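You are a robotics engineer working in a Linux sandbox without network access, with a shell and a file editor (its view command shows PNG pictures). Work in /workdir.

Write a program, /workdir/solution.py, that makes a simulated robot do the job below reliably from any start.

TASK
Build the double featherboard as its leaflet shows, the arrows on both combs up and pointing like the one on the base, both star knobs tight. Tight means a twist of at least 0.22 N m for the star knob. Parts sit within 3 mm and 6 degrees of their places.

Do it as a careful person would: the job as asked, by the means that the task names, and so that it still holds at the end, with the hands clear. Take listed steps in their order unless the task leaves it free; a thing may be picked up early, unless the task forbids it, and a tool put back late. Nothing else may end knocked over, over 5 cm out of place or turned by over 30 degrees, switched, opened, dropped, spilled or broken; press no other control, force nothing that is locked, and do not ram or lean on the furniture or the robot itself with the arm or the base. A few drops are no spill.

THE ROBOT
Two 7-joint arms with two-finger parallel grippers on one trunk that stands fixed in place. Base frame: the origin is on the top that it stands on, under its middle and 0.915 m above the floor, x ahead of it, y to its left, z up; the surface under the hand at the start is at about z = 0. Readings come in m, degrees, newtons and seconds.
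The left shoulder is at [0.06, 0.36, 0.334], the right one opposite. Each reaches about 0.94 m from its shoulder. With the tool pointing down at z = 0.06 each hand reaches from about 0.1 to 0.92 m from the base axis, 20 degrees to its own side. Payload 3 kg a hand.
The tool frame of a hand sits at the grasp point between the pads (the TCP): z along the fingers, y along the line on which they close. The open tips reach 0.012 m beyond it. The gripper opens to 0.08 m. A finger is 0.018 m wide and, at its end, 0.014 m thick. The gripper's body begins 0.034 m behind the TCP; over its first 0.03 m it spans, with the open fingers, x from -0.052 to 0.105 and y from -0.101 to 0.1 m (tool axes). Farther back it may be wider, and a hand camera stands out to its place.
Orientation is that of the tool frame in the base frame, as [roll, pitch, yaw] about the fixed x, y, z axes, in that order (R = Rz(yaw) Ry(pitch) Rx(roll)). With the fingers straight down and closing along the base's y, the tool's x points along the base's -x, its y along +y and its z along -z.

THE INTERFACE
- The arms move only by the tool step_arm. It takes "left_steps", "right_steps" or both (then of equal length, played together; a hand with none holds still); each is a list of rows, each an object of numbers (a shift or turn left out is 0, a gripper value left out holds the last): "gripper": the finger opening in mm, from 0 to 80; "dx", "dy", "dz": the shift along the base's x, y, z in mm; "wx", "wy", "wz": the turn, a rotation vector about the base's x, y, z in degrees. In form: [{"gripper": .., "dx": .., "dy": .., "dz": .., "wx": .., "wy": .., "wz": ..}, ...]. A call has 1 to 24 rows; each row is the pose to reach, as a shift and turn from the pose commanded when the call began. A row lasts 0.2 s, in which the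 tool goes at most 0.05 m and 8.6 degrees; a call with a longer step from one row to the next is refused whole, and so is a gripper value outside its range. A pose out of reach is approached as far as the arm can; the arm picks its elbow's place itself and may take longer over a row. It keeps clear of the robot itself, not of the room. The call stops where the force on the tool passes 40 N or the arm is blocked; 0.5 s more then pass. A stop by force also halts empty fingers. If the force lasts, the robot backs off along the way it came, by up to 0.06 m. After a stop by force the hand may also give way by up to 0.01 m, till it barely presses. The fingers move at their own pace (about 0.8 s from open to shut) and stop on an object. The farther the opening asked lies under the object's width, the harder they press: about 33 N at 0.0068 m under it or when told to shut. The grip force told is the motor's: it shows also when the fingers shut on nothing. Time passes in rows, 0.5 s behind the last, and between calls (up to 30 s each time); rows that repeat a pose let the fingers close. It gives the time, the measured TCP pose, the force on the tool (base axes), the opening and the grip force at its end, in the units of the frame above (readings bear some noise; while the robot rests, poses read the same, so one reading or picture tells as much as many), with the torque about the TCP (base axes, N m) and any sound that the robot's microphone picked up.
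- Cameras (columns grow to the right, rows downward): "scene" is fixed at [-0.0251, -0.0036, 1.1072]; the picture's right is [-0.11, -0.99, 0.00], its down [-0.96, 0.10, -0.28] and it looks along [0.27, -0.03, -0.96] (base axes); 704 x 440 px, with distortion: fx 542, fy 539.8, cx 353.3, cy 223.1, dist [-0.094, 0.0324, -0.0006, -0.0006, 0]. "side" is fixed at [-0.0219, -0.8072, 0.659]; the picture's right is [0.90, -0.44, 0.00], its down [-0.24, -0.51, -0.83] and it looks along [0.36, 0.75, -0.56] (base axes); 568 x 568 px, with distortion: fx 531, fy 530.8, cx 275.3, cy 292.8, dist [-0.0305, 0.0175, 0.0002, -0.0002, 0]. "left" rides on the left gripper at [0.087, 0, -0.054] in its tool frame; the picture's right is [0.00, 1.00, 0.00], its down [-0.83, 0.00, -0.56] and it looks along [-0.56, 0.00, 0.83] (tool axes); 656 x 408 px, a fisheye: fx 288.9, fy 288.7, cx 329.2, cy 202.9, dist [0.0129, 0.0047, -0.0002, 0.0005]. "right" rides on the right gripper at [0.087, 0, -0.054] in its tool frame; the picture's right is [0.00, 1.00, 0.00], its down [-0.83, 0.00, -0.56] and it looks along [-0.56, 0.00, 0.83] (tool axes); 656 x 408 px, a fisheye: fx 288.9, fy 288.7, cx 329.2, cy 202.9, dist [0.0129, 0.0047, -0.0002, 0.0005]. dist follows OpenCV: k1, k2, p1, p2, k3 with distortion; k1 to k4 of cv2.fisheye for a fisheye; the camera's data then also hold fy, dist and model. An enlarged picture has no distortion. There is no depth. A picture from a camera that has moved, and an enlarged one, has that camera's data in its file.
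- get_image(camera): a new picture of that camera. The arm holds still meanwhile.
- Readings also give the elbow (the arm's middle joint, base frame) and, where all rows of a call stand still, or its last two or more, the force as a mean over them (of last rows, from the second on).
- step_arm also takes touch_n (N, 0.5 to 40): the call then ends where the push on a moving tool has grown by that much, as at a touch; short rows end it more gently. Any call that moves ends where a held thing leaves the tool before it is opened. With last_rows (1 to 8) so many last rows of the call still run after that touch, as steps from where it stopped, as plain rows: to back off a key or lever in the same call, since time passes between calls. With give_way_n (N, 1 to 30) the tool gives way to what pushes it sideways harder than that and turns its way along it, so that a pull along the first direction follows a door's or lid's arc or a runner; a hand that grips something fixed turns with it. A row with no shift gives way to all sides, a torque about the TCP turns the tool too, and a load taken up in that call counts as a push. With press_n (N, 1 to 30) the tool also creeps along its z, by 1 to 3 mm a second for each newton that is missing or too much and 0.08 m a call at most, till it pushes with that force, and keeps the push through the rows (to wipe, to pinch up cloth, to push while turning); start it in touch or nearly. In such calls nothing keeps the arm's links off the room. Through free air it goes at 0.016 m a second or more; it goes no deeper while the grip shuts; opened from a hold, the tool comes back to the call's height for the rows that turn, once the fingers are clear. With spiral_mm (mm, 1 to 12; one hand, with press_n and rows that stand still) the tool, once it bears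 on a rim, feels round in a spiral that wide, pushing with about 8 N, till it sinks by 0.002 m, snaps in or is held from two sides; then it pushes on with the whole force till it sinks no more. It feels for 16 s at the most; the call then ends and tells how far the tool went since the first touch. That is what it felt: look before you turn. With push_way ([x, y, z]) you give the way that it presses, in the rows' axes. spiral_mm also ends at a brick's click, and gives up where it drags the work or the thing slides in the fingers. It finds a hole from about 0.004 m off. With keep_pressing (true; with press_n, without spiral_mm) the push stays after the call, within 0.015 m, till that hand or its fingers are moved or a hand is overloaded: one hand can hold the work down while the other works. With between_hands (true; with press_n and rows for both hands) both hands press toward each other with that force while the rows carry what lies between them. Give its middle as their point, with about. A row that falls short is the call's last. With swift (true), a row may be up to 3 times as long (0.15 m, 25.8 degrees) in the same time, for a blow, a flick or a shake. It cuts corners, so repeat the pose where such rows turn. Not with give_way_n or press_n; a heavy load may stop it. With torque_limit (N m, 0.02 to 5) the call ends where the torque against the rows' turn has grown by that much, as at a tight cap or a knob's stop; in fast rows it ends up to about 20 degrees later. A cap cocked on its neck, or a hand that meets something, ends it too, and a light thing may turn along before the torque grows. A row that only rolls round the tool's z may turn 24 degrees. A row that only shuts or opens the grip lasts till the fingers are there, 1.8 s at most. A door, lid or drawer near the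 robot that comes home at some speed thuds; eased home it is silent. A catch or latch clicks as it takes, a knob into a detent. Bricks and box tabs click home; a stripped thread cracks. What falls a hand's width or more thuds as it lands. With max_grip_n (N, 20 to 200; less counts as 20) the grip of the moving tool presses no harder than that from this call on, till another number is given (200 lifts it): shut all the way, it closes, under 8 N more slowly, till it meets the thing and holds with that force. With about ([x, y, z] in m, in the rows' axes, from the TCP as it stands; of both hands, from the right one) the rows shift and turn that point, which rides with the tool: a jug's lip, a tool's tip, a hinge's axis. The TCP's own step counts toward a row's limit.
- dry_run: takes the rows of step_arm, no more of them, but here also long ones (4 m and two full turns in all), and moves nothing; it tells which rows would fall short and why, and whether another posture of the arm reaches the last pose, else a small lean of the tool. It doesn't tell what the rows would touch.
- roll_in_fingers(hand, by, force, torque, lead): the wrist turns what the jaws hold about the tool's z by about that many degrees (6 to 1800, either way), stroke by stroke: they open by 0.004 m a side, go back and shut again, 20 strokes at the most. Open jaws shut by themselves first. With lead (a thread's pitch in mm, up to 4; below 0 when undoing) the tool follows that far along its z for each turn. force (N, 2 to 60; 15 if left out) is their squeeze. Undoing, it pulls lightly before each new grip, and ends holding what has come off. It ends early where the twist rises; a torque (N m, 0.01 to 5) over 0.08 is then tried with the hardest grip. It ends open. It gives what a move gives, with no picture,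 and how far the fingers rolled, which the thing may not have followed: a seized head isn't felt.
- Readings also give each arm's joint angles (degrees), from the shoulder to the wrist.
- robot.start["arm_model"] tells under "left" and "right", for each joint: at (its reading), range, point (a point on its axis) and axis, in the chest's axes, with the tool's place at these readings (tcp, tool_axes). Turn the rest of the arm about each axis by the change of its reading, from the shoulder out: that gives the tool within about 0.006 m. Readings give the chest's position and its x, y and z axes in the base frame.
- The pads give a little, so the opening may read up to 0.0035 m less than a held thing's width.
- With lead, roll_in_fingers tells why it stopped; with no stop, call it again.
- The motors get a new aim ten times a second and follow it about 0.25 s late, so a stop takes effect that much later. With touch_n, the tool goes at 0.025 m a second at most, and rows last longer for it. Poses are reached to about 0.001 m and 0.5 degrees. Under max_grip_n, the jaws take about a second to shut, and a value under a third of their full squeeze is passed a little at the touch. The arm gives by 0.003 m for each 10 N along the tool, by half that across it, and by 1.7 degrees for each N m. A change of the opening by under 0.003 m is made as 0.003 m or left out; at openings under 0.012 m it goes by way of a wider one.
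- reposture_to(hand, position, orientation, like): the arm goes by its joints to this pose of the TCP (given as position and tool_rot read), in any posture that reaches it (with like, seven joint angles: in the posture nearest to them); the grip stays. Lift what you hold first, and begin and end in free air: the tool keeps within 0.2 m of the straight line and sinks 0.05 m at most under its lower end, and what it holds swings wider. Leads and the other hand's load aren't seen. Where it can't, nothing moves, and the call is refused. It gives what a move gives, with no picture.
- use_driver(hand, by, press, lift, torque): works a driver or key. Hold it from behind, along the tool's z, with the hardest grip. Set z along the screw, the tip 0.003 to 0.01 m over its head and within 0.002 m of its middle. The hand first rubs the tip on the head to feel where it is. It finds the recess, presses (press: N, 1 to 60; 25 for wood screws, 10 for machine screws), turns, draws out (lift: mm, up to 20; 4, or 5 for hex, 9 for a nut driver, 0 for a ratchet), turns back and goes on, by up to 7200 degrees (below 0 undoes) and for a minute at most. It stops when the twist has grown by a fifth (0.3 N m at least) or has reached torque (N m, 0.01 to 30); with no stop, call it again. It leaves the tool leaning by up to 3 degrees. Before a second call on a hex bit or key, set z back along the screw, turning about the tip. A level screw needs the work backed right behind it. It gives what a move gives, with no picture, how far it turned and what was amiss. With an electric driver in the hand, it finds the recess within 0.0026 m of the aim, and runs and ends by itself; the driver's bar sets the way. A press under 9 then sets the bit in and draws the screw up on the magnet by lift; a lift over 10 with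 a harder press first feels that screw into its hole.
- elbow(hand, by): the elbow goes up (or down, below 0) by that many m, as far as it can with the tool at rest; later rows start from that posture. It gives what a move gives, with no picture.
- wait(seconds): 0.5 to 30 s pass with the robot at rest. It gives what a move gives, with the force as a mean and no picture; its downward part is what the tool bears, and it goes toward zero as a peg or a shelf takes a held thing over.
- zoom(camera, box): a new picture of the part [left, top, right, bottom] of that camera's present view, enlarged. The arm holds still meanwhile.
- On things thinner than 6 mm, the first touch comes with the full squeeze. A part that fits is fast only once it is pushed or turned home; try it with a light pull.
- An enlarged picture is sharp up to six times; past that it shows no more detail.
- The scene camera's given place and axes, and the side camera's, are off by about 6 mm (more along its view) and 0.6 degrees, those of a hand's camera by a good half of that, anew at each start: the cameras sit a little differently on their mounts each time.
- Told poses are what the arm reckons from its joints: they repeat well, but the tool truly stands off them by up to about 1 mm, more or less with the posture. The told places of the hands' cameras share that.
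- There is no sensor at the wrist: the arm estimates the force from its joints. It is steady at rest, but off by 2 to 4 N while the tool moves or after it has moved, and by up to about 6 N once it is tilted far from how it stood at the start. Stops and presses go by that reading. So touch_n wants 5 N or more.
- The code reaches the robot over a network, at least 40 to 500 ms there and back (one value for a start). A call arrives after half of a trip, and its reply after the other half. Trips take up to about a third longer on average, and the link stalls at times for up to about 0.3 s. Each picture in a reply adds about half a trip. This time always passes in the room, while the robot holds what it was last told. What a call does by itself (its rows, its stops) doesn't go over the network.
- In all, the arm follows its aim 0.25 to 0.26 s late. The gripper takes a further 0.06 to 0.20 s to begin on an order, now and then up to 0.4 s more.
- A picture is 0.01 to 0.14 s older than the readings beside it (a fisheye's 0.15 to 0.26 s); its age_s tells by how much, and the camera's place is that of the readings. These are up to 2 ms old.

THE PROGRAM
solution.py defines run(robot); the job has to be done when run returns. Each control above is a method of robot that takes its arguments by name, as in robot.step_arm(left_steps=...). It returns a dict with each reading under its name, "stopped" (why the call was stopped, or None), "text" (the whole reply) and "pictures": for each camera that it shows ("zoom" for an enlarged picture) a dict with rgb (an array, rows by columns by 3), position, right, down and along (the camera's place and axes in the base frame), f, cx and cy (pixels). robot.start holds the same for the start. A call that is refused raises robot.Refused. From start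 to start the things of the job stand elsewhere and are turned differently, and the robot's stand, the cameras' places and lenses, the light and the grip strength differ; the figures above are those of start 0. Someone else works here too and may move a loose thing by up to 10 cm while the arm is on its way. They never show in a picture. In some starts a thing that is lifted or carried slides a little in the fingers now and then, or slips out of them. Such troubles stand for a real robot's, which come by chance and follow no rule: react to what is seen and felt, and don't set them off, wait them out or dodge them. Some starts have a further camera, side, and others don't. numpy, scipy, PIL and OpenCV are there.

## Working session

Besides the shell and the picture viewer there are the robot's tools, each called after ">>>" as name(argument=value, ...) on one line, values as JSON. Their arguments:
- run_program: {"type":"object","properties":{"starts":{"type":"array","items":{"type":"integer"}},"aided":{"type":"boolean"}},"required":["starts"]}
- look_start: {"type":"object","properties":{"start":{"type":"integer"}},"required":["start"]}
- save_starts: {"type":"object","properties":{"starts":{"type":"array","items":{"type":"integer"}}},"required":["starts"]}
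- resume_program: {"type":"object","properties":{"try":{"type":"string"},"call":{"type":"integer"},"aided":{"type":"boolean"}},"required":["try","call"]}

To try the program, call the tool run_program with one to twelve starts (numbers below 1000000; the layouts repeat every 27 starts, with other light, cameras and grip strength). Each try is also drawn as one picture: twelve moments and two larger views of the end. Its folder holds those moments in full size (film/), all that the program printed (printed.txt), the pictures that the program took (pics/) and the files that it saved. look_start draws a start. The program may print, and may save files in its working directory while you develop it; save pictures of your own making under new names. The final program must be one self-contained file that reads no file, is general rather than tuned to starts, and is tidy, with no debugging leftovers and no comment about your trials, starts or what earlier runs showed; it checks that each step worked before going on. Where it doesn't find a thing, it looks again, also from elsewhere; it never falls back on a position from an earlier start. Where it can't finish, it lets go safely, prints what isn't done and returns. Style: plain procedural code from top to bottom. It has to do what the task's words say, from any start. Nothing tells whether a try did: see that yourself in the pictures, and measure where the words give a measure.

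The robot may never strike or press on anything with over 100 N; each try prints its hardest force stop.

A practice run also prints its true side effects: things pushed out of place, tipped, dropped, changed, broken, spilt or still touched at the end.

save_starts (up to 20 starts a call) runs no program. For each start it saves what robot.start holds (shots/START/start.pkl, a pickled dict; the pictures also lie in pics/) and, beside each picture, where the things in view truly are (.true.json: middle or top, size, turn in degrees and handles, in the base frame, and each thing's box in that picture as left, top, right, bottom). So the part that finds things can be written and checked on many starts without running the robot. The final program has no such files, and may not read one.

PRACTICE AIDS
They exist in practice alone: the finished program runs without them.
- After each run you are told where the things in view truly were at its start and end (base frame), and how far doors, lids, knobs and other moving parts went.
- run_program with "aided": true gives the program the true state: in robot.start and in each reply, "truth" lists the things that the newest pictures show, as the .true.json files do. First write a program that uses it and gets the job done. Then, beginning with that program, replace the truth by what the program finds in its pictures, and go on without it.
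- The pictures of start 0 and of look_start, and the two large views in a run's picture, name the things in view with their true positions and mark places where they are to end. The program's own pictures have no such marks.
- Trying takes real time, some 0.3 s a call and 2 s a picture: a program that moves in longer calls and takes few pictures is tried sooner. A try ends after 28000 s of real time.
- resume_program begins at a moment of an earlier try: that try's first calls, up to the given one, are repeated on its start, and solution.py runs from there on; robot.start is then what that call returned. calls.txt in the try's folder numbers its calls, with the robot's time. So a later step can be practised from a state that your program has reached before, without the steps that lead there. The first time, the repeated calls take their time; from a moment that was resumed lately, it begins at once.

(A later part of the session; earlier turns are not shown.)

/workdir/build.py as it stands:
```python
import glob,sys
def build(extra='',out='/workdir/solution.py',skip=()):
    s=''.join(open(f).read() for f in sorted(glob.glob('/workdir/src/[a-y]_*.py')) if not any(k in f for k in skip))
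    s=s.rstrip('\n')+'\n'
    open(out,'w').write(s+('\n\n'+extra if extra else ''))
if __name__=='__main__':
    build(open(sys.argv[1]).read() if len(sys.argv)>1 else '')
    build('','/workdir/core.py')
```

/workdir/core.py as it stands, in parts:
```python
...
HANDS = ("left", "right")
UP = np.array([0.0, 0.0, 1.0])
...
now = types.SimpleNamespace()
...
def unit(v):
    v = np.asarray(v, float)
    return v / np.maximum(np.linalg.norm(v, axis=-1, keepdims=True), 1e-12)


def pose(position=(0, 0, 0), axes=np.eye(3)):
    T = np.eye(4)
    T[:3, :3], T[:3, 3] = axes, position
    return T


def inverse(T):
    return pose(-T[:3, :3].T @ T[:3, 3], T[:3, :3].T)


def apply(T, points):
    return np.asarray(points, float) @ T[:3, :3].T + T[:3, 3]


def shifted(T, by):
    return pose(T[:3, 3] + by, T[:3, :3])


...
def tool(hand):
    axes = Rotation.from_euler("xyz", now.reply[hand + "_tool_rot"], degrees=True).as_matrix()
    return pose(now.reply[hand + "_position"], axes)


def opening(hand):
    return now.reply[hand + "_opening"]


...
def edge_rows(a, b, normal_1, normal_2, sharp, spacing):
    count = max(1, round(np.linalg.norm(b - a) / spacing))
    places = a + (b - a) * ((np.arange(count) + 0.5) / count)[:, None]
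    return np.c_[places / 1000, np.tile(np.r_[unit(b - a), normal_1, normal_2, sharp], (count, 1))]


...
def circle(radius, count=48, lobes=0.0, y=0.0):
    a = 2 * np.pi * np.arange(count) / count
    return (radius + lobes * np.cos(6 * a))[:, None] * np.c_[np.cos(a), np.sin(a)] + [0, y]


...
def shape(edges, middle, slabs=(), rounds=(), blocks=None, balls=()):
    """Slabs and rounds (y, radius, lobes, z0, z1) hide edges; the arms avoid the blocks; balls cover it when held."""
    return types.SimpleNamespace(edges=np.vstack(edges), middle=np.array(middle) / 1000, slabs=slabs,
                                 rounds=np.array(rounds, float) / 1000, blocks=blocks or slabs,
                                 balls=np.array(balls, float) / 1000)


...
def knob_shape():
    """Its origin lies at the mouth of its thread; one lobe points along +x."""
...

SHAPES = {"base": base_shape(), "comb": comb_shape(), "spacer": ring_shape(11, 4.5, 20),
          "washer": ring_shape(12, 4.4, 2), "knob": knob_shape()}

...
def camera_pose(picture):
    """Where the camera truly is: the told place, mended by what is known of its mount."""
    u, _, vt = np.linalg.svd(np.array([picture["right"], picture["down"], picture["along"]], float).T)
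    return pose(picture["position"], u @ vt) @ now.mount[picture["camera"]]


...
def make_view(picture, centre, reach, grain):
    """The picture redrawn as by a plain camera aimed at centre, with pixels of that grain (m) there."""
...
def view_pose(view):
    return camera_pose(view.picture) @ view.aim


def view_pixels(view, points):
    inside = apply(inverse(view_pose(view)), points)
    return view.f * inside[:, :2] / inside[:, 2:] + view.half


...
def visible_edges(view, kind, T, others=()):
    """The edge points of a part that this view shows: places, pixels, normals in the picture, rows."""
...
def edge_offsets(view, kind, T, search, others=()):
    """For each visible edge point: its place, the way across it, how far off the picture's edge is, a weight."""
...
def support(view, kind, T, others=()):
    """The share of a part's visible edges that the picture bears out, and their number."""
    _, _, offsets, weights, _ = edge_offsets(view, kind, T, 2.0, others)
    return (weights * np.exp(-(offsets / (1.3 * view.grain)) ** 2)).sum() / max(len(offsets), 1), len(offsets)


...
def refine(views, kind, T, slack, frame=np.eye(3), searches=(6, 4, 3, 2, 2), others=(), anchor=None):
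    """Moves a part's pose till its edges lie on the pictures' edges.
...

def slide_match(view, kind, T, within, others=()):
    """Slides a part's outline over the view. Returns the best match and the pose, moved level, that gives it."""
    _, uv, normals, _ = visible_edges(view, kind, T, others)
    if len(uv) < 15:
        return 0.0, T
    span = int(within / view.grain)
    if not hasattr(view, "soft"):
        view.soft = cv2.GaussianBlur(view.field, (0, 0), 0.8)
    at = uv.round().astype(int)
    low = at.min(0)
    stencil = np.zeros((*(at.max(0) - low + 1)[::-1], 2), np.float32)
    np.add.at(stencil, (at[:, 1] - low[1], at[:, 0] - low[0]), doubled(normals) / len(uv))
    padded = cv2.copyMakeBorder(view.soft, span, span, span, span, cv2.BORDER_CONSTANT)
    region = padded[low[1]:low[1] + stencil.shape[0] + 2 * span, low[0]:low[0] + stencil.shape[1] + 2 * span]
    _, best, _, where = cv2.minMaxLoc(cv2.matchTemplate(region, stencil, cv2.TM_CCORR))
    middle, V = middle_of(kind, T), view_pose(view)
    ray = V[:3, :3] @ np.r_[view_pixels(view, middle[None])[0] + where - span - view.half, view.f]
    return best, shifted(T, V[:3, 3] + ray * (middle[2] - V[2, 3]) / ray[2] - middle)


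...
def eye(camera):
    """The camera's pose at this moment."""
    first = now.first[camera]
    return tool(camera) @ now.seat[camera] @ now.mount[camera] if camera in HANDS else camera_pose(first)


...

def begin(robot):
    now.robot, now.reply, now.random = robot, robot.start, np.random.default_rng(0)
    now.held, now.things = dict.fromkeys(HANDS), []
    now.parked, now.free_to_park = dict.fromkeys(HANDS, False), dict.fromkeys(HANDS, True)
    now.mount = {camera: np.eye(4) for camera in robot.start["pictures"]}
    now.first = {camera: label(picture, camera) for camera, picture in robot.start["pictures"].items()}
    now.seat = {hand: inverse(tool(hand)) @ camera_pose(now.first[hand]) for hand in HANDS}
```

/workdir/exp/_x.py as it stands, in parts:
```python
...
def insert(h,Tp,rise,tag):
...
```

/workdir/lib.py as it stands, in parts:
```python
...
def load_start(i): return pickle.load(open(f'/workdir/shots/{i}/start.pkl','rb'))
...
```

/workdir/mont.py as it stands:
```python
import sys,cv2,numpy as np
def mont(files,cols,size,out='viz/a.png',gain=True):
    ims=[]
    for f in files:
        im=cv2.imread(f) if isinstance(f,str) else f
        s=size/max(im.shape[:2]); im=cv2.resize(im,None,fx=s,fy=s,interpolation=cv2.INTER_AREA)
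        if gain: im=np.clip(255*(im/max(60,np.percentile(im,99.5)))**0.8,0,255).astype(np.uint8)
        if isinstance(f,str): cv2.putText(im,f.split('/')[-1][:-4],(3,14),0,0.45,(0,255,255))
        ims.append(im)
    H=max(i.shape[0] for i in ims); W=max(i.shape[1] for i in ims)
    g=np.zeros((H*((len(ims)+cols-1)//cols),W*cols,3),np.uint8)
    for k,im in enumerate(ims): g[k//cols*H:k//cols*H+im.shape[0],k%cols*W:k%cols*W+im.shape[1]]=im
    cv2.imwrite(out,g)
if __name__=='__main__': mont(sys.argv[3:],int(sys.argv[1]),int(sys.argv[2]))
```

View /workdir/viz/a.png

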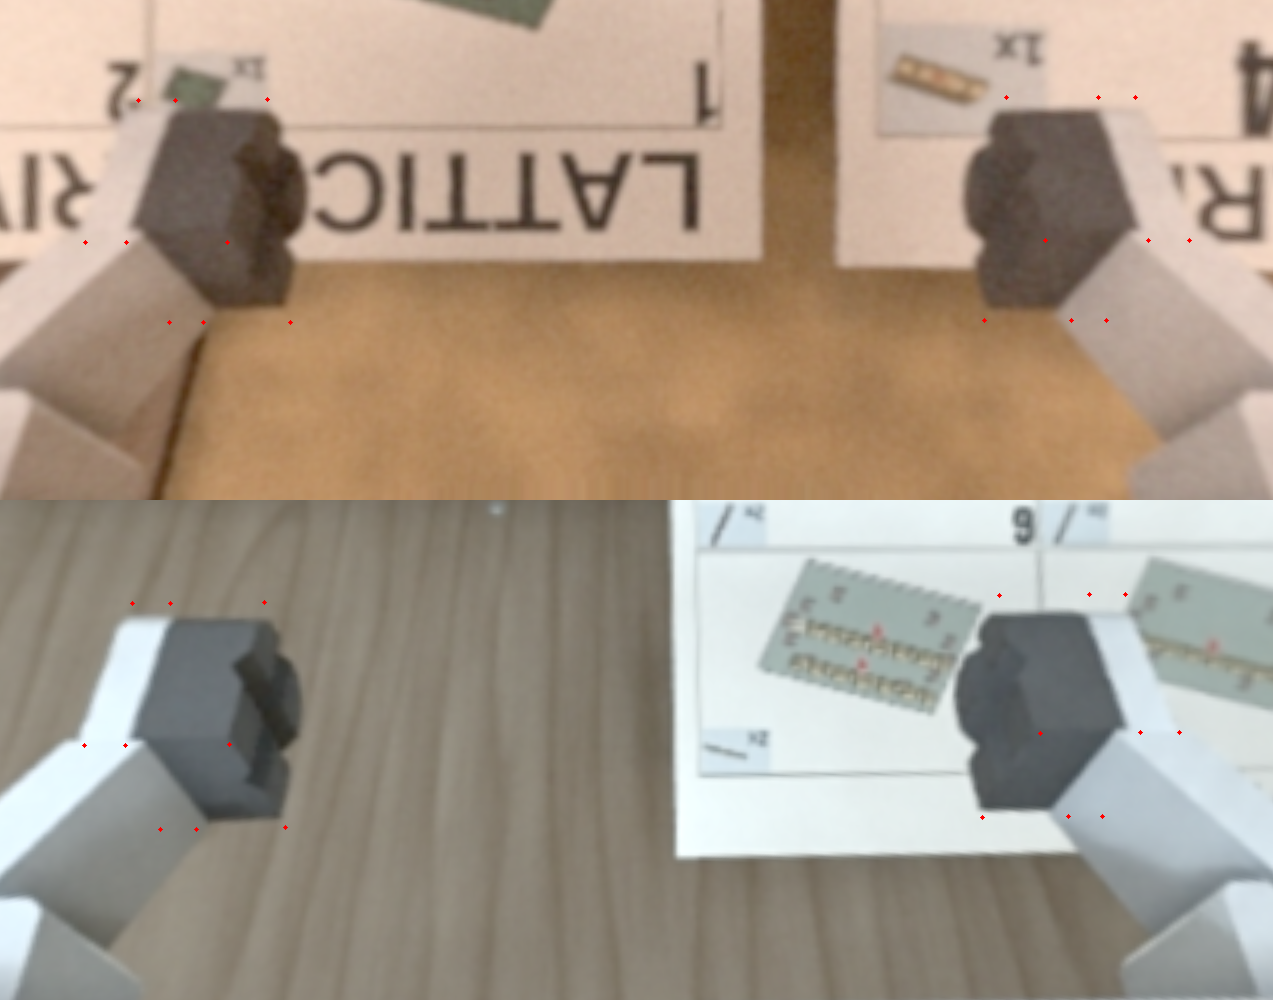

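```bash
cd /workdir && cat > exp/fing2.py <<'EOF'
import sys; sys.path.insert(0,'/workdir')
from core import *
import core, pickle
from lib import load_start, load_pic
from mont import mont
np.set_printoptions(precision=2,suppress=True,linewidth=160)
def pads(yb=9.3,zt=10.7,zr=-4.7,xh=8.7,xl=-8.7,yb2=None,yb3=None):
    rows=[]
    yb2=yb if yb2 is None else yb2; yb3=yb if yb3 is None else yb3
    for s in (-1,1):
        line=np.array([[xh,s*(41.5),zt],[xh,s*(40+yb),zt],[xh,s*(40+yb2),zr],[xl,s*(40+yb3),zr],[xl,s*41.5,zr]])
        f=unit([1,0,-1])
        rows+=[edge_rows(a+0.1*(b-a),b-0.1*(b-a),f,f,True,0.6) for a,b in zip(line,line[1:])]
    return shape(rows,[0,0,0])
SHAPES['pads']=pads()
def fit(st,h):
    class R: start=st
    begin(R)
    p=dict(now.first[h],hiders=[]); T=tool(h)
    v=make_view(p,T[:3,3],0.08,0.0003)
    # slide in the picture plane
    _,uv,n,_=visible_edges(v,'pads',T)
    best=None
    V=view_pose(v)
    for d in (-0.006,-0.004,-0.002,0,0.002,0.004,0.006):
        T0=shifted(T,V[:3,2]*d)
        sc,T1=slide_match(v,'pads',T0,0.012)
        # keep depth
        c=T1[:3,3]-V[:3,3]; T1=pose(V[:3,3]+c*((T0[:3,3]-V[:3,3])@V[:3,2])/(c@V[:3,2]),T[:3,:3])
        if best is None or sc>best[0]: best=(sc,T1)
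    T2=refine([v],'pads',best[1],[5,5,5,.01,.01,.01],V[:3,:3],searches=(4,3,2,2))
    T3=refine([v],'pads',T2,[3,3,3,.35,.35,.35],V[:3,:3],searches=(3,2,2))
    C=camera_pose(p)
    return v,T,T3,best[0],support(v,'pads',T3)[0],inverse(C)@T@inverse(T3)@C
if __name__=='__main__':
    out=[]
    for i in range(27):
        st=load_start(i)
        for h in HANDS:
            v,T,T3,sc,su,M=fit(st,h)
            d=(T3[:3,3]-T[:3,3])@view_pose(v)[:3,:3]*1000
            out.append(d)
            print(i,h,st[h+'_opening'],round(sc,2),round(su,2),d,M[:3,3]*1000,Rotation.from_matrix(M[:3,:3]).as_rotvec(degrees=True))
    print(np.mean(out,0),np.std(out,0))
EOF
python3 exp/fing2.py
```

```text
0 left 0.0799 0.73 0.57 [-1.08 -0.42 -3.53] [1.1  1.88 3.01] [ 0.   -0.03 -0.04]
0 right 0.0799 0.76 0.57 [1.17 0.06 1.32] [-1.19 -0.61 -1.17] [-0.01  0.02  0.03]
1 left 0.0799 0.65 0.54 [ 0.6  -3.04  2.  ] [-0.61  1.94 -3.08] [ 0.   -0.03 -0.08]
1 right 0.0799 0.75 0.6 [ 3.19  3.66 -4.14] [-3.19 -1.66  5.24] [ 0.02 -0.06 -0.12]
2 left 0.08 0.84 0.61 [ 0.86  2.54 -2.13] [-0.88 -1.39  2.98] [ 0.02 -0.1  -0.2 ]
2 right 0.08 0.83 0.59 [ 1.04  3.04 -5.54] [-1.04 -0.47  6.27] [0.04 0.01 0.  ]
3 left 0.0801 0.74 0.62 [-3.85 -0.81 -2.07] [3.86 1.59 1.57] [-0.01  0.05  0.13]
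3 right 0.0801 0.82 0.55 [-0.2  -4.68  0.15] [ 0.21  4.22 -2.02] [-0.   -0.05 -0.1 ]
4 left 0.08 0.77 0.52 [-3.82  0.7  -0.32] [ 3.85 -0.51  0.6 ] [-0.   -0.04 -0.04]
4 right 0.08 0.62 0.55 [ 0.89 -3.05  6.62] [-0.92  0.06 -7.28] [-0.01  0.03  0.05]
5 left 0.0801 0.69 0.5 [ 0.35 -1.93 -1.38] [-0.38  2.37  0.44] [0.03 0.02 0.02]
5 right 0.0801 0.81 0.64 [ 1.08  3.64 -3.72] [-1.08 -1.79  4.86] [0.02 0.02 0.04]
6 left 0.0799 0.77 0.6 [-0.08  4.06 -3.83] [ 0.13 -2.12  5.18] [-0.02  0.01  0.02]
6 right 0.0799 0.72 0.55 [-3.72  0.5  -0.4 ] [ 3.71 -0.35  0.6 ] [-0.03 -0.02 -0.05]
7 left 0.0799 0.84 0.56 [5.13 2.42 2.41] [-5.11 -3.2  -1.24] [-0.   -0.05 -0.08]
7 right 0.0799 0.51 0.45 [ 1.78  2.14 -4.83] [-1.79 -0.02  5.3 ] [-0.01  0.06  0.09]
8 left 0.08 0.74 0.63 [-1.82  0.02 -0.48] [1.79 0.16 0.45] [-0.01  0.04  0.04]
8 right 0.08 0.76 0.61 [-2.23  1.34  2.33] [ 2.2  -2.16 -1.61] [-0.    0.09  0.16]
9 left 0.0801 0.76 0.65 [-0.19 -1.94  4.63] [ 0.22 -0.18 -5.02] [-0.   -0.08 -0.16]
9 right 0.0801 0.64 0.64 [-2.78  2.14  0.6 ] [ 2.75 -2.17  0.3 ] [0.01 0.08 0.13]
10 left 0.0801 0.48 0.44 [-3.65 -4.29  3.96] [ 3.68  2.23 -5.38] [0.   0.01 0.03]
10 right 0.0801 0.89 0.64 [ 0.17  0.47 -1.11] [-0.19  0.07  1.18] [ 0.03  0.   -0.03]
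11 left 0.0799 0.78 0.64 [-3.72  1.5  -1.45] [ 3.68 -0.75  1.97] [-0.01  0.06  0.09]
11 right 0.0799 0.69 0.56 [-1.85  1.6   2.72] [ 1.85 -2.49 -1.89] [0.04 0.02 0.06]
12 left 0.0799 0.59 0.61 [ 1.65 -0.55  5.76] [-1.67 -1.86 -5.49] [ 0.02 -0.   -0.06]
12 right 0.0799 0.87 0.62 [ 0.08  3.52 -5.68] [-0.07 -0.92  6.62] [ 0.01 -0.13 -0.24]
13 left 0.08 0.83 0.61 [-1.08 -0.94 -3.34] [1.11 2.22 2.65] [-0.01 -0.05 -0.06]
13 right 0.08 0.83 0.63 [0.03 1.44 2.32] [-0.04 -2.28 -1.53] [-0.01 -0.03 -0.09]
14 left 0.08 0.75 0.62 [ 4.46 -0.2   6.14] [-4.47 -2.37 -5.64] [ 0.   -0.04 -0.06]
14 right 0.08 0.86 0.53 [ 0.63 -2.62  5.66] [-0.62  0.07 -6.21] [-0.02 -0.04 -0.04]
15 left 0.08 0.72 0.63 [ 1.4  -1.56 -3.77] [-1.41  3.02  2.75] [ 0.01 -0.01 -0.01]
15 right 0.08 0.51 0.42 [-0.22  3.87 -5.84] [ 0.23 -1.15  6.9 ] [0.01 0.02 0.02]
16 left 0.0799 0.69 0.53 [ 0.07 -0.43 -0.  ] [-0.11  0.4  -0.18] [0.   0.06 0.07]
16 right 0.0799 0.68 0.54 [ 1.03 -1.97 -2.29] [-1.06  2.72  1.3 ] [-0.01  0.05  0.07]
17 left 0.08 0.89 0.61 [ 0.77 -1.52  0.23] [-0.83  1.29 -0.85] [ 0.    0.01 -0.05]
17 right 0.08 0.5 0.43 [-3.59 -0.29  3.41] [ 3.6  -1.08 -3.25] [0.01 0.01 0.03]
18 left 0.08 0.79 0.53 [-0.99 -0.87 -2.19] [1.   1.68 1.64] [-0.01  0.    0.  ]
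18 right 0.08 0.78 0.53 [-3.94 -0.18 -1.95] [3.91 0.95 1.73] [-0.01  0.04  0.04]
19 left 0.08 0.8 0.59 [-1.49 -2.99  4.77] [ 1.47  0.74 -5.59] [0.01 0.07 0.15]
19 right 0.08 0.74 0.61 [-2.52 -1.48  1.95] [ 2.54  0.57 -2.38] [0.   0.02 0.07]
20 left 0.0799 0.82 0.62 [ 1.96 -2.61 -1.61] [-1.97  3.06  0.38] [0.02 0.08 0.16]
20 right 0.0799 0.94 0.64 [ 3.82  3.   -4.3 ] [-3.85 -0.98  5.1 ] [ 0.03 -0.   -0.02]
21 left 0.08 0.81 0.62 [-3.39 -0.62  6.25] [ 3.43 -2.1  -5.87] [-0.03 -0.05 -0.16]
21 right 0.08 0.68 0.59 [-2.95 -1.78  2.09] [ 2.92  0.83 -2.67] [ 0.03  0.   -0.03]
22 left 0.08 0.86 0.61 [ 0.18 -1.84 -1.81] [-0.19  2.42  0.87] [-0.   -0.01 -0.03]
22 right 0.08 0.66 0.56 [-1.78 -0.19  4.65] [ 1.77 -1.67 -4.35] [0.03 0.02 0.04]
23 left 0.08 0.72 0.59 [-0.15 -1.32  6.19] [ 0.18 -1.37 -6.19] [0.02 0.01 0.08]
23 right 0.08 0.82 0.64 [ 0.57  2.15 -0.17] [-0.57 -1.87  1.02] [ 0.01 -0.06 -0.13]
24 left 0.0801 0.63 0.51 [ 0.71 -1.8   6.49] [-0.7  -1.07 -6.66] [ 0.   -0.05 -0.11]
24 right 0.0801 0.83 0.64 [-3.15  0.92 -2.39] [3.13 0.12 2.55] [ 0.    0.01 -0.  ]
25 left 0.0802 0.77 0.53 [-2.62 -1.71  1.99] [ 2.56  0.72 -2.53] [-0.    0.08  0.1 ]
25 right 0.0802 0.69 0.57 [-0.43  2.39 -5.86] [0.48 0.17 6.33] [ 0.   -0.    0.03]
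26 left 0.0799 0.84 0.61 [-0.97  2.18  0.12] [ 0.93 -2.02  0.8 ] [0.   0.1  0.17]
26 right 0.0799 0.73 0.48 [-2.98 -3.31  3.57] [ 2.95  1.59 -4.62] [0.01 0.04 0.09]
[-0.51 -0.03  0.23] [2.18 2.21 3.62]
```

```bash
cd /workdir && cat > exp/fing3.py <<'EOF'
from fing2 import *
import fing2
def pads2(P):
    rows=[]
    for s in (-1,1):
        line=P*[1,s,1]; f=unit([1,0,-1])
        rows+=[edge_rows(a+0.12*(b-a),b-0.12*(b-a),f,f,True,0.6) for a,b in zip(line,line[1:])]
    return shape(rows,[0,0,0])
P=np.array([[8.7,41.5,10.7],[8.7,49.3,10.7],[8.7,49.3,-4.7],[-8.7,49.3,-4.7],[-8.7,41.5,-4.7]])
sts=[load_start(i) for i in range(27)]
def mk(p): 
    return np.array([[8.7,41.5,p[0]],[8.7,p[1],p[0]],[8.7,p[2],p[3]],[p[4],p[5],p[3]],[p[4],41.5,p[3]]])
p=np.array([10.7,49.3,49.3,-4.7,-8.7,49.3])
for it in range(4):
    SHAPES['pads']=pads2(mk(p)); E=SHAPES['pads'].edges
    D=[]
    for k in range(6):
        q=p.copy(); q[k]+=1e-4; e=pads2(mk(q)).edges
        D.append((e[:,:3]-E[:,:3])/1e-4)
    H=np.eye(6)*1; b=np.zeros(6); ds=[]; sus=[]
    for st in sts:
        for h in HANDS:
            v,T,T3,sc,su,M=fit(st,h); sus.append(su)
            ds.append((T3[:3,3]-T[:3,3])@view_pose(v)[:3,:3]*1000)
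            pts,way,off,w,rows=edge_offsets(v,'pads',T3,2)
            w=w/(1+(off/0.0002)**2)**2/0.0006**2
            J=np.stack([((d[rows]@T3[:3,:3].T)*way).sum(1) for d in D],1)
            K=way/1000
            # eliminate translation
            A=K.T@(K*w[:,None]); J=J-K@np.linalg.solve(A,K.T@(J*w[:,None]))
            H+=J.T@(J*w[:,None]); b+=J.T@(w*off)
    H+=np.eye(6)*2
    p=p+np.linalg.solve(H,b)
    print(p,np.mean(sus),np.min(sus),np.mean(ds,0),ds[0],ds[1])
EOF
cd exp && python3 fing3.py
```

```text
[10.61 49.23 49.33 -4.61 -8.98 49.27] 0.5768008301295567 0.4154780671751764 [-0.5  -0.02  0.24] [-1.09 -0.42 -3.52] [1.17 0.07 1.32]
[10.51 49.2  49.32 -4.51 -9.27 49.24] 0.5885141045908461 0.4189723373028073 [-0.55 -0.04  0.11] [-1.08 -0.47 -3.79] [ 1.17 -0.02  1.34]
[10.39 49.17 49.3  -4.39 -9.59 49.21] 0.6164635311867627 0.34957244117539726 [-0.45 -0.1   0.12] [-1.1  -0.52 -4.11] [ 1.19 -0.81  1.8 ]
[10.27 49.14 49.26 -4.27 -9.96 49.17] 0.6838704393707649 0.39678677513793914 [-0.55 -0.13 -0.06] [-1.09 -0.6  -4.55] [ 1.25 -0.17  2.49]
```

```bash
cd /workdir && cat > exp/fing4.py <<'EOF'
from fing2 import *
ims=[]
for i,h in ((0,'left'),(0,'right'),(20,'right')):
    st=load_start(i)
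    v,T,T3,sc,su,M=fit(st,h)
    w=make_view(v.picture,T[:3,3],0.07,0.00011)
    im=np.clip(255*(w.image/np.percentile(w.image,99))**0.6,0,255).astype(np.uint8)[:,:,::-1].copy()
    for u in view_pixels(w,apply(T3,SHAPES['pads'].edges[:,:3])): cv2.circle(im,tuple(u.round().astype(int)),1,(0,0,255),-1)
    ims.append(im[470:790])
    pts,way,off,wt,rows=edge_offsets(v,'pads',T3,3); print(np.round(off*1000,2))
cv2.imwrite('/workdir/viz/a.png',np.vstack(ims))
EOF
cd exp && python3 fing4.py
```

```text
[-0.18 -0.14 -0.12 -0.12 -0.11 -0.09  0.02  0.16  0.14  0.14 -1.02 -1.03 -0.98 -0.99 -0.99 -1.   -1.02 -1.   -1.06 -1.07 -1.06 -1.06 -1.01 -1.06 -1.09 -1.13
 -1.09  0.87 -1.1  -1.1  -1.09 -0.07 -0.    0.02 -0.01 -0.04 -0.05 -0.03 -0.03 -0.03 -0.03 -0.03 -0.01  0.04  0.03  0.07  0.05  0.02  0.03  0.05  0.06  0.01
  0.    0.01 -0.12 -0.1  -0.1  -0.13 -0.14 -0.11  0.08  0.11  0.09  0.08 -0.08 -0.05  0.04  0.07  0.08  0.08  0.09  0.09 -0.02  0.04  0.97  0.99  1.05  1.05
  1.09  1.09  1.03  0.99  0.98  0.94  0.98  1.06  1.07  1.1   1.06  1.06  1.03  1.02  1.07  1.08  1.07  0.    0.03  0.02  0.02  0.04  0.01  0.   -0.01 -0.01
 -0.01  0.02  0.03  0.04  0.   -0.02 -0.02 -0.04 -0.08 -0.09 -0.05 -0.05 -0.03 -0.02  0.06 -0.06  0.03  0.14  0.15  0.11  0.12  0.13  0.11  0.08]
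[ 0.16  0.14  0.09  0.09  0.11  0.12  0.12  0.12  0.12  0.14  0.13  0.1   0.05  0.01 -0.01 -0.04  0.   -0.01  0.02  0.01  0.01 -0.01  0.   -0.02 -0.02 -0.08
 -0.07 -0.1  -0.11 -0.05 -0.07  0.96  0.99  0.99  1.01  1.04  1.04  1.04  0.96  0.97  0.97  0.99  0.91  0.92  0.91  0.96  0.98  0.93  0.92  0.93  0.93  0.92
  0.87  0.92 -0.03 -0.11 -0.07  0.02  0.04  0.03  0.03  0.06  0.11  0.16 -0.17 -0.16 -0.17 -0.18 -0.16 -0.14 -0.13 -0.12 -0.13 -0.17 -0.09 -0.12 -0.1  -0.09
 -0.04  0.    0.01  0.04  0.09  0.08  0.06  0.01  0.01  0.06  0.06  0.08  0.03  0.04  0.01  0.02  0.04 -0.83 -0.85 -0.87 -0.86 -0.83 -0.83 -0.81 -0.81 -0.87
 -0.88 -0.88 -0.88 -0.82 -0.79 -0.79 -0.84 -0.86 -0.88 -0.88 -0.86 -0.87 -0.9  -0.89 -0.06 -0.03 -0.04 -0.04 -0.05 -0.04 -0.05 -0.06 -0.08 -0.1 ]
[ 1.04  1.02  1.    1.01  1.03  1.03  1.02  1.    0.97  0.93  0.15  0.19  0.13  0.12  0.11  0.04 -0.01 -0.04 -0.05 -0.03  0.04 -0.02 -0.01 -0.02 -0.01 -0.04
 -0.03 -0.01 -0.03 -0.01 -0.05 -0.04  0.01  0.04  0.06  0.04  0.04  0.05  0.06  0.06  0.05  0.01  0.03  0.02 -0.   -0.01  0.   -0.   -0.03 -0.03 -0.02 -0.04
 -0.11 -0.1  -0.99 -1.02 -1.02 -1.   -0.97 -0.95 -0.94 -0.93 -0.89 -0.83 -0.89 -0.88 -0.87 -0.84 -0.82 -0.84 -0.85 -0.85 -0.85 -0.84 -0.25 -0.12 -0.09 -0.1
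 -0.08 -0.09 -0.03  0.01  0.04  0.02 -0.    0.04  0.02  0.01  0.    0.01  0.06  0.04  0.08  0.07  0.06  0.07  0.03  0.05 -0.04 -0.06 -0.04 -0.04  0.    0.04
 -0.01  0.02  0.03  0.01  0.   -0.02  0.01  0.05  0.02 -0.02  0.03  0.01  0.06  0.02  0.7   0.76  0.8   0.82  0.77  0.74  0.75  0.73  0.65  0.61]
```

View /workdir/viz/a.png

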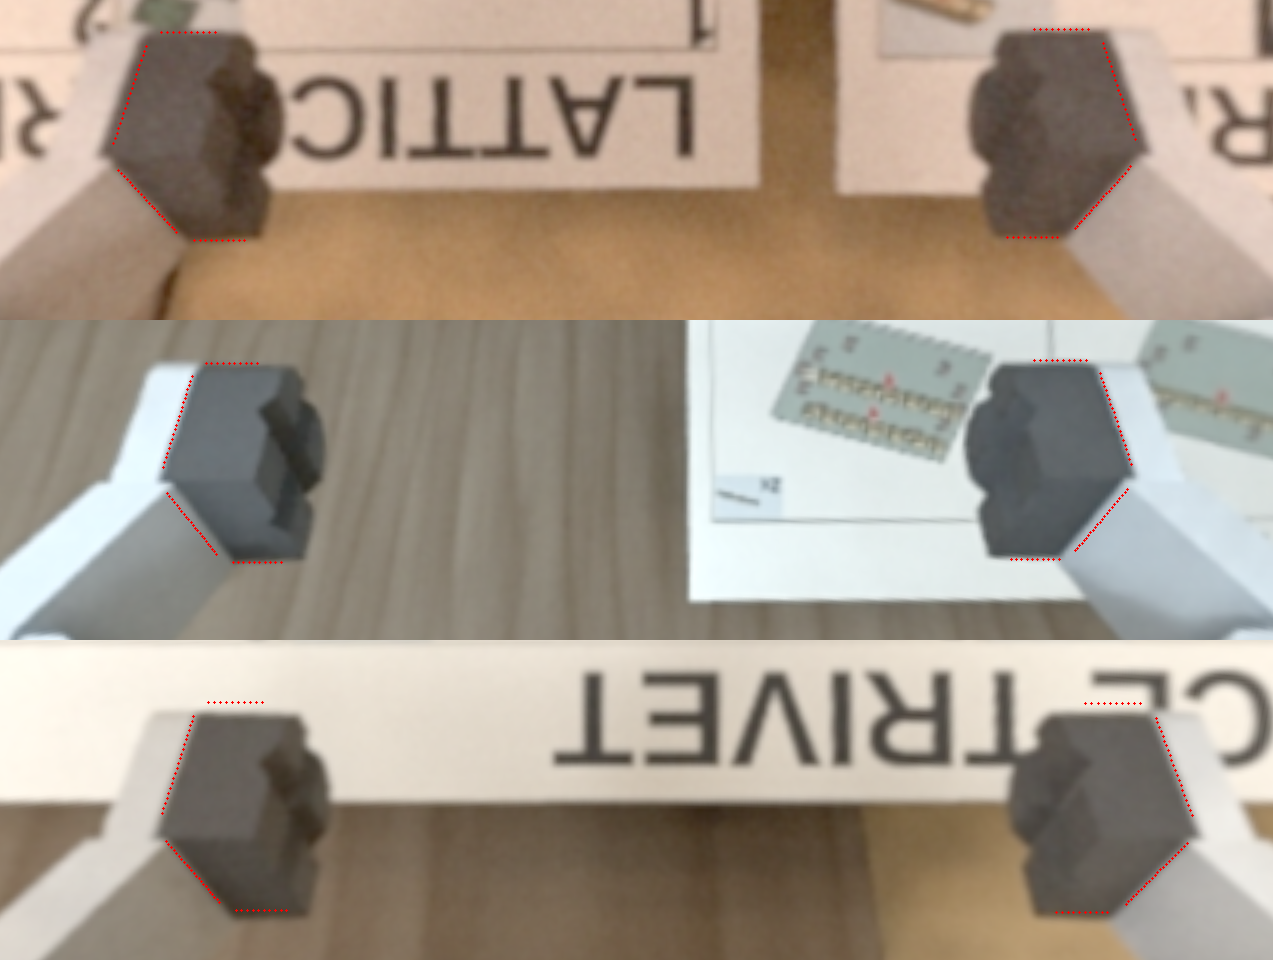

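```bash
cd /workdir && cat > exp/fing3.py <<'EOF'
from fing2 import *
def mk(p): 
    return np.array([[[8.7,42,p[0]],[8.7,48.5,p[0]]],[[8.7,p[1],9],[8.7,p[2],-3]],[[7,p[3],-4.7],[-6.5,p[4],-4.7]],[[p[5],48,-4.7],[p[5],42,-4.7]]])
def pads2(L):
    f=unit([1,0,-1])
    return shape([edge_rows(a*[1,s,1],b*[1,s,1],f,f,True,0.6) for s in (-1,1) for a,b in L],[0,0,0])
sts=[load_start(i) for i in range(27)]
p=np.array([10.7,49.9,49.9,48.6,48.6,-8.7])
for it in range(5):
    SHAPES['pads']=pads2(mk(p)); E=SHAPES['pads'].edges
    D=[]
    for k in range(6):
        q=p.copy(); q[k]+=1e-4; e=pads2(mk(q)).edges
        D.append((e[:,:3]-E[:,:3])/1e-4)
    H=np.eye(6)*1; b=np.zeros(6); ds=[]; sus=[]
    for st in sts:
        for h in HANDS:
            v,T,T3,sc,su,M=fit(st,h); sus.append(su)
            ds.append((T3[:3,3]-T[:3,3])@view_pose(v)[:3,:3]*1000)
            pts,way,off,w,rows=edge_offsets(v,'pads',T3,3)
            w=w/(1+(off/0.0006)**2)**2/0.0006**2
            J=np.stack([((d[rows]@T3[:3,:3].T)*way).sum(1) for d in D],1)
            K=way/1000
            A=K.T@(K*w[:,None]); J=J-K@np.linalg.solve(A,K.T@(J*w[:,None]))
            H+=J.T@(J*w[:,None]); b+=J.T@(w*off)
    H+=np.eye(6)*100
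    p=p+np.linalg.solve(H,b)
    print(p,np.mean(sus),np.min(sus),np.mean(ds,0),ds[0],ds[1])
for h in HANDS:
    v,T,T3,sc,su,M=fit(sts[0],h); print(M[:3,3]*1000,Rotation.from_matrix(M[:3,:3]).as_rotvec(degrees=True))
print(np.min(ds,0),np.max(ds,0))
EOF
cd exp && python3 fing3.py
```

```text
Traceback (most recent call last):
  File "/workdir/exp/fing3.py", line 14, in <module>
    D.append((e[:,:3]-E[:,:3])/1e-4)
              ~~~~~~~^~~~~~~~
ValueError: operands could not be broadcast together with shapes (128,3) (126,3) 
```

```bash
cd /workdir/exp && sed -i 's/True,0.6) for s in/True,np.linalg.norm(b-a)\/(11 if abs(a[1]-b[1])>4 else 21)) for s in/' fing3.py && python3 fing3.py
```

```text
[10.7  49.81 49.89 48.67 48.65 -8.62] 0.8548220422284075 0.48702571163062236 [-0.57  0.37  0.33] [-1.07 -0.31 -4.52] [1.21 0.09 2.35]
[10.71 49.8  49.9  48.68 48.66 -8.59] 0.8635485437885185 0.48203513122054126 [-0.55  0.34  0.25] [-1.07 -0.35 -4.53] [1.21 0.07 2.34]
[10.72 49.81 49.9  48.68 48.66 -8.58] 0.8654569305158586 0.48612273425681385 [-0.55  0.33  0.26] [-1.07 -0.35 -4.52] [1.2  0.07 2.34]
[10.72 49.81 49.9  48.68 48.65 -8.56] 0.8655987098570611 0.4845676526698881 [-0.55  0.34  0.26] [-1.07 -0.35 -4.52] [1.2  0.07 2.34]
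[10.73 49.81 49.91 48.67 48.65 -8.55] 0.8633514357812366 0.4719030508434509 [-0.54  0.35  0.27] [-1.07 -0.34 -4.52] [1.2  0.08 2.35]
[1.09 2.19 3.96] [-0.02 -0.03 -0.06]
[-1.24 -0.99 -2.12] [ 0.02  0.02 -0.  ]
[-4.16 -4.55 -7.84] [4.59 4.73 7.7 ]
```

```bash
cd /workdir && python3 - <<'EOF'
import re
s=open('src/c_shapes.py').read()
s=s.replace('''SHAPES = {"base"''','''def pads_shape():
    """The edges of the dark finger pads, fully open, as the hand's camera sees them. Its origin is the TCP."""
    lines = np.array([[[8.7, 42, 10.7], [8.7, 48.5, 10.7]], [[8.7, 49.8, 9], [8.7, 49.9, -3]],
                      [[7, 48.7, -4.7], [-6.5, 48.7, -4.7]], [[-8.6, 48, -4.7], [-8.6, 42, -4.7]]])
    facing = unit([1, 0, -1])
    return shape([edge_rows(a * [1, s, 1], b * [1, s, 1], facing, facing, True, 0.6) for a, b in lines for s in (-1, 1)], [0, 0, 0])


SHAPES = {"base"''').replace('"knob": knob_shape()}','"knob": knob_shape(), "pads": pads_shape()}')
open('src/c_shapes.py','w').write(s)
s=open('src/d_see.py').read()
s=s.replace('''def slide_match(view, kind, T, within, others=()):
    """Slides a part's outline over the view. Returns the best match and the pose, moved level, that gives it."""''','''def slide_match(view, kind, T, within, others=(), normal=UP):
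    """Slides a part's outline over the view. Returns the best match and the pose, moved in a plane, that gives it."""''')
s=s.replace("ray * (middle[2] - V[2, 3]) / ray[2] - middle","ray * ((middle - V[:3, 3]) @ normal) / (ray @ normal) - middle")
open('src/d_see.py','w').write(s)
s=open('src/f_look.py').read()
s=s.replace('''def begin(robot):''','''def calibrate(hand, picture):
    """Finds how a hand's camera sits on its mount from where it sees the open fingers. Tells whether it found them."""
    T, C = tool(hand), camera_pose(picture)
    view = make_view(dict(picture, hiders=[]), T[:3, 3], 0.08, 0.0003)
    axes = view_pose(view)[:3, :3]
    matches = [slide_match(view, "pads", shifted(T, depth * axes[:, 2]), 0.012, normal=axes[:, 2])
               for depth in np.linspace(-0.012, 0.012, 17)]
    seen = refine([view], "pads", max(matches, key=lambda match: match[0])[1], [5, 5, 5, 0.3, 0.3, 0.3], axes, (4, 3, 2, 2))
    if support(view, "pads", seen)[0] < 0.6:
        return False
    now.mount[hand] = now.mount[hand] @ inverse(C) @ T @ inverse(seen) @ C
    return True


def begin(robot):''')
open('src/f_look.py','w').write(s)
EOF
python3 build.py; cat > exp/fing5.py <<'EOF'
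import sys; sys.path.insert(0,'/workdir')
from core import *
from lib import load_start
np.set_printoptions(precision=2,suppress=True,linewidth=160)
for i in range(27):
    class R: start=load_start(i)
    begin(R); o=[]
    for h in HANDS:
        ok=calibrate(h,now.first[h]); v=make_view(dict(now.first[h],hiders=[]),tool(h)[:3,3],0.08,0.0003)
        o+=[ok,round(support(v,'pads',tool(h))[0],2),now.mount[h][:3,3]*1000]
    print(i,*o)
EOF
python3 exp/fing5.py
```

```text
0 True 0.88 [1.08 2.21 3.94] True 0.92 [-1.23 -0.98 -2.15]
1 True 0.83 [-0.47  1.12 -3.46] True 0.85 [-3.1  -2.44  4.93]
2 True 0.91 [-0.82 -2.16  2.63] True 0.91 [-0.9  -0.22  7.1 ]
3 True 0.91 [3.76 0.8  1.25] True 0.91 [ 0.7   4.12 -1.88]
4 True 0.88 [ 3.84 -1.09 -0.06] True 0.9 [-0.91 -0.29 -8.33]
5 True 0.85 [-0.19  2.58  1.17] True 0.91 [-1.06 -2.78  4.84]
6 True 0.91 [ 0.11 -2.51  4.42] True 0.89 [ 3.73 -0.66 -0.26]
7 True 0.89 [-4.57 -3.21 -1.16] True 0.93 [ 1.64  1.57 10.49]
8 True 0.92 [ 2.2  -0.26  0.91] True 0.87 [ 2.32 -3.22 -1.6 ]
9 True 0.9 [ 0.19 -1.23 -5.04] True 0.76 [ 2.78 -3.28  0.28]
10 True 0.89 [ 1.19 -0.18 -9.76] True 0.96 [-0.21  0.39  2.17]
11 True 0.88 [ 3.68 -1.67  1.92] True 0.88 [ 1.87 -2.12 -0.88]
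12 True 0.86 [-1.17 -2.2  -4.94] True 0.91 [-0.51 -1.28  6.97]
13 True 0.9 [1.02 2.47 3.52] True 0.9 [-0.04 -3.32 -1.56]
14 True 0.88 [-4.53 -3.49 -5.64] True 0.94 [-0.71 -0.42 -7.17]
15 True 0.93 [-1.4   3.28  3.67] True 0.91 [ 3.39  0.13 11.91]
16 True 0.87 [-0.03 -0.14 -0.9 ] True 0.9 [-1.03  2.35  0.36]
17 True 0.94 [-0.26  1.29 -0.76] True 0.91 [ 1.1  -3.38 -7.52]
18 True 0.91 [0.97 1.29 0.77] True 0.92 [4.12 0.83 2.39]
19 True 0.9 [ 1.41  1.05 -4.57] True 0.88 [ 2.54 -0.55 -2.35]
20 True 0.94 [-1.33  3.09  0.41] True 0.96 [-3.87 -1.98  5.1 ]
21 True 0.91 [ 2.98 -2.4  -5.43] True 0.9 [ 2.73  1.18 -1.64]
22 True 0.94 [0.39 2.43 0.96] True 0.87 [ 1.7  -1.32 -3.3 ]
23 True 0.91 [ 0.07 -1.02 -5.14] True 0.92 [-0.6  -2.88  1.01]
24 True 0.92 [-0.75 -1.51 -7.72] True 0.91 [ 3.15 -0.88  2.55]
25 True 0.92 [ 2.63  0.31 -3.29] True 0.93 [ 0.5  -0.21  5.47]
26 True 0.88 [ 1.27 -2.42  1.2 ] True 0.85 [ 2.91  1.03 -5.45]
```

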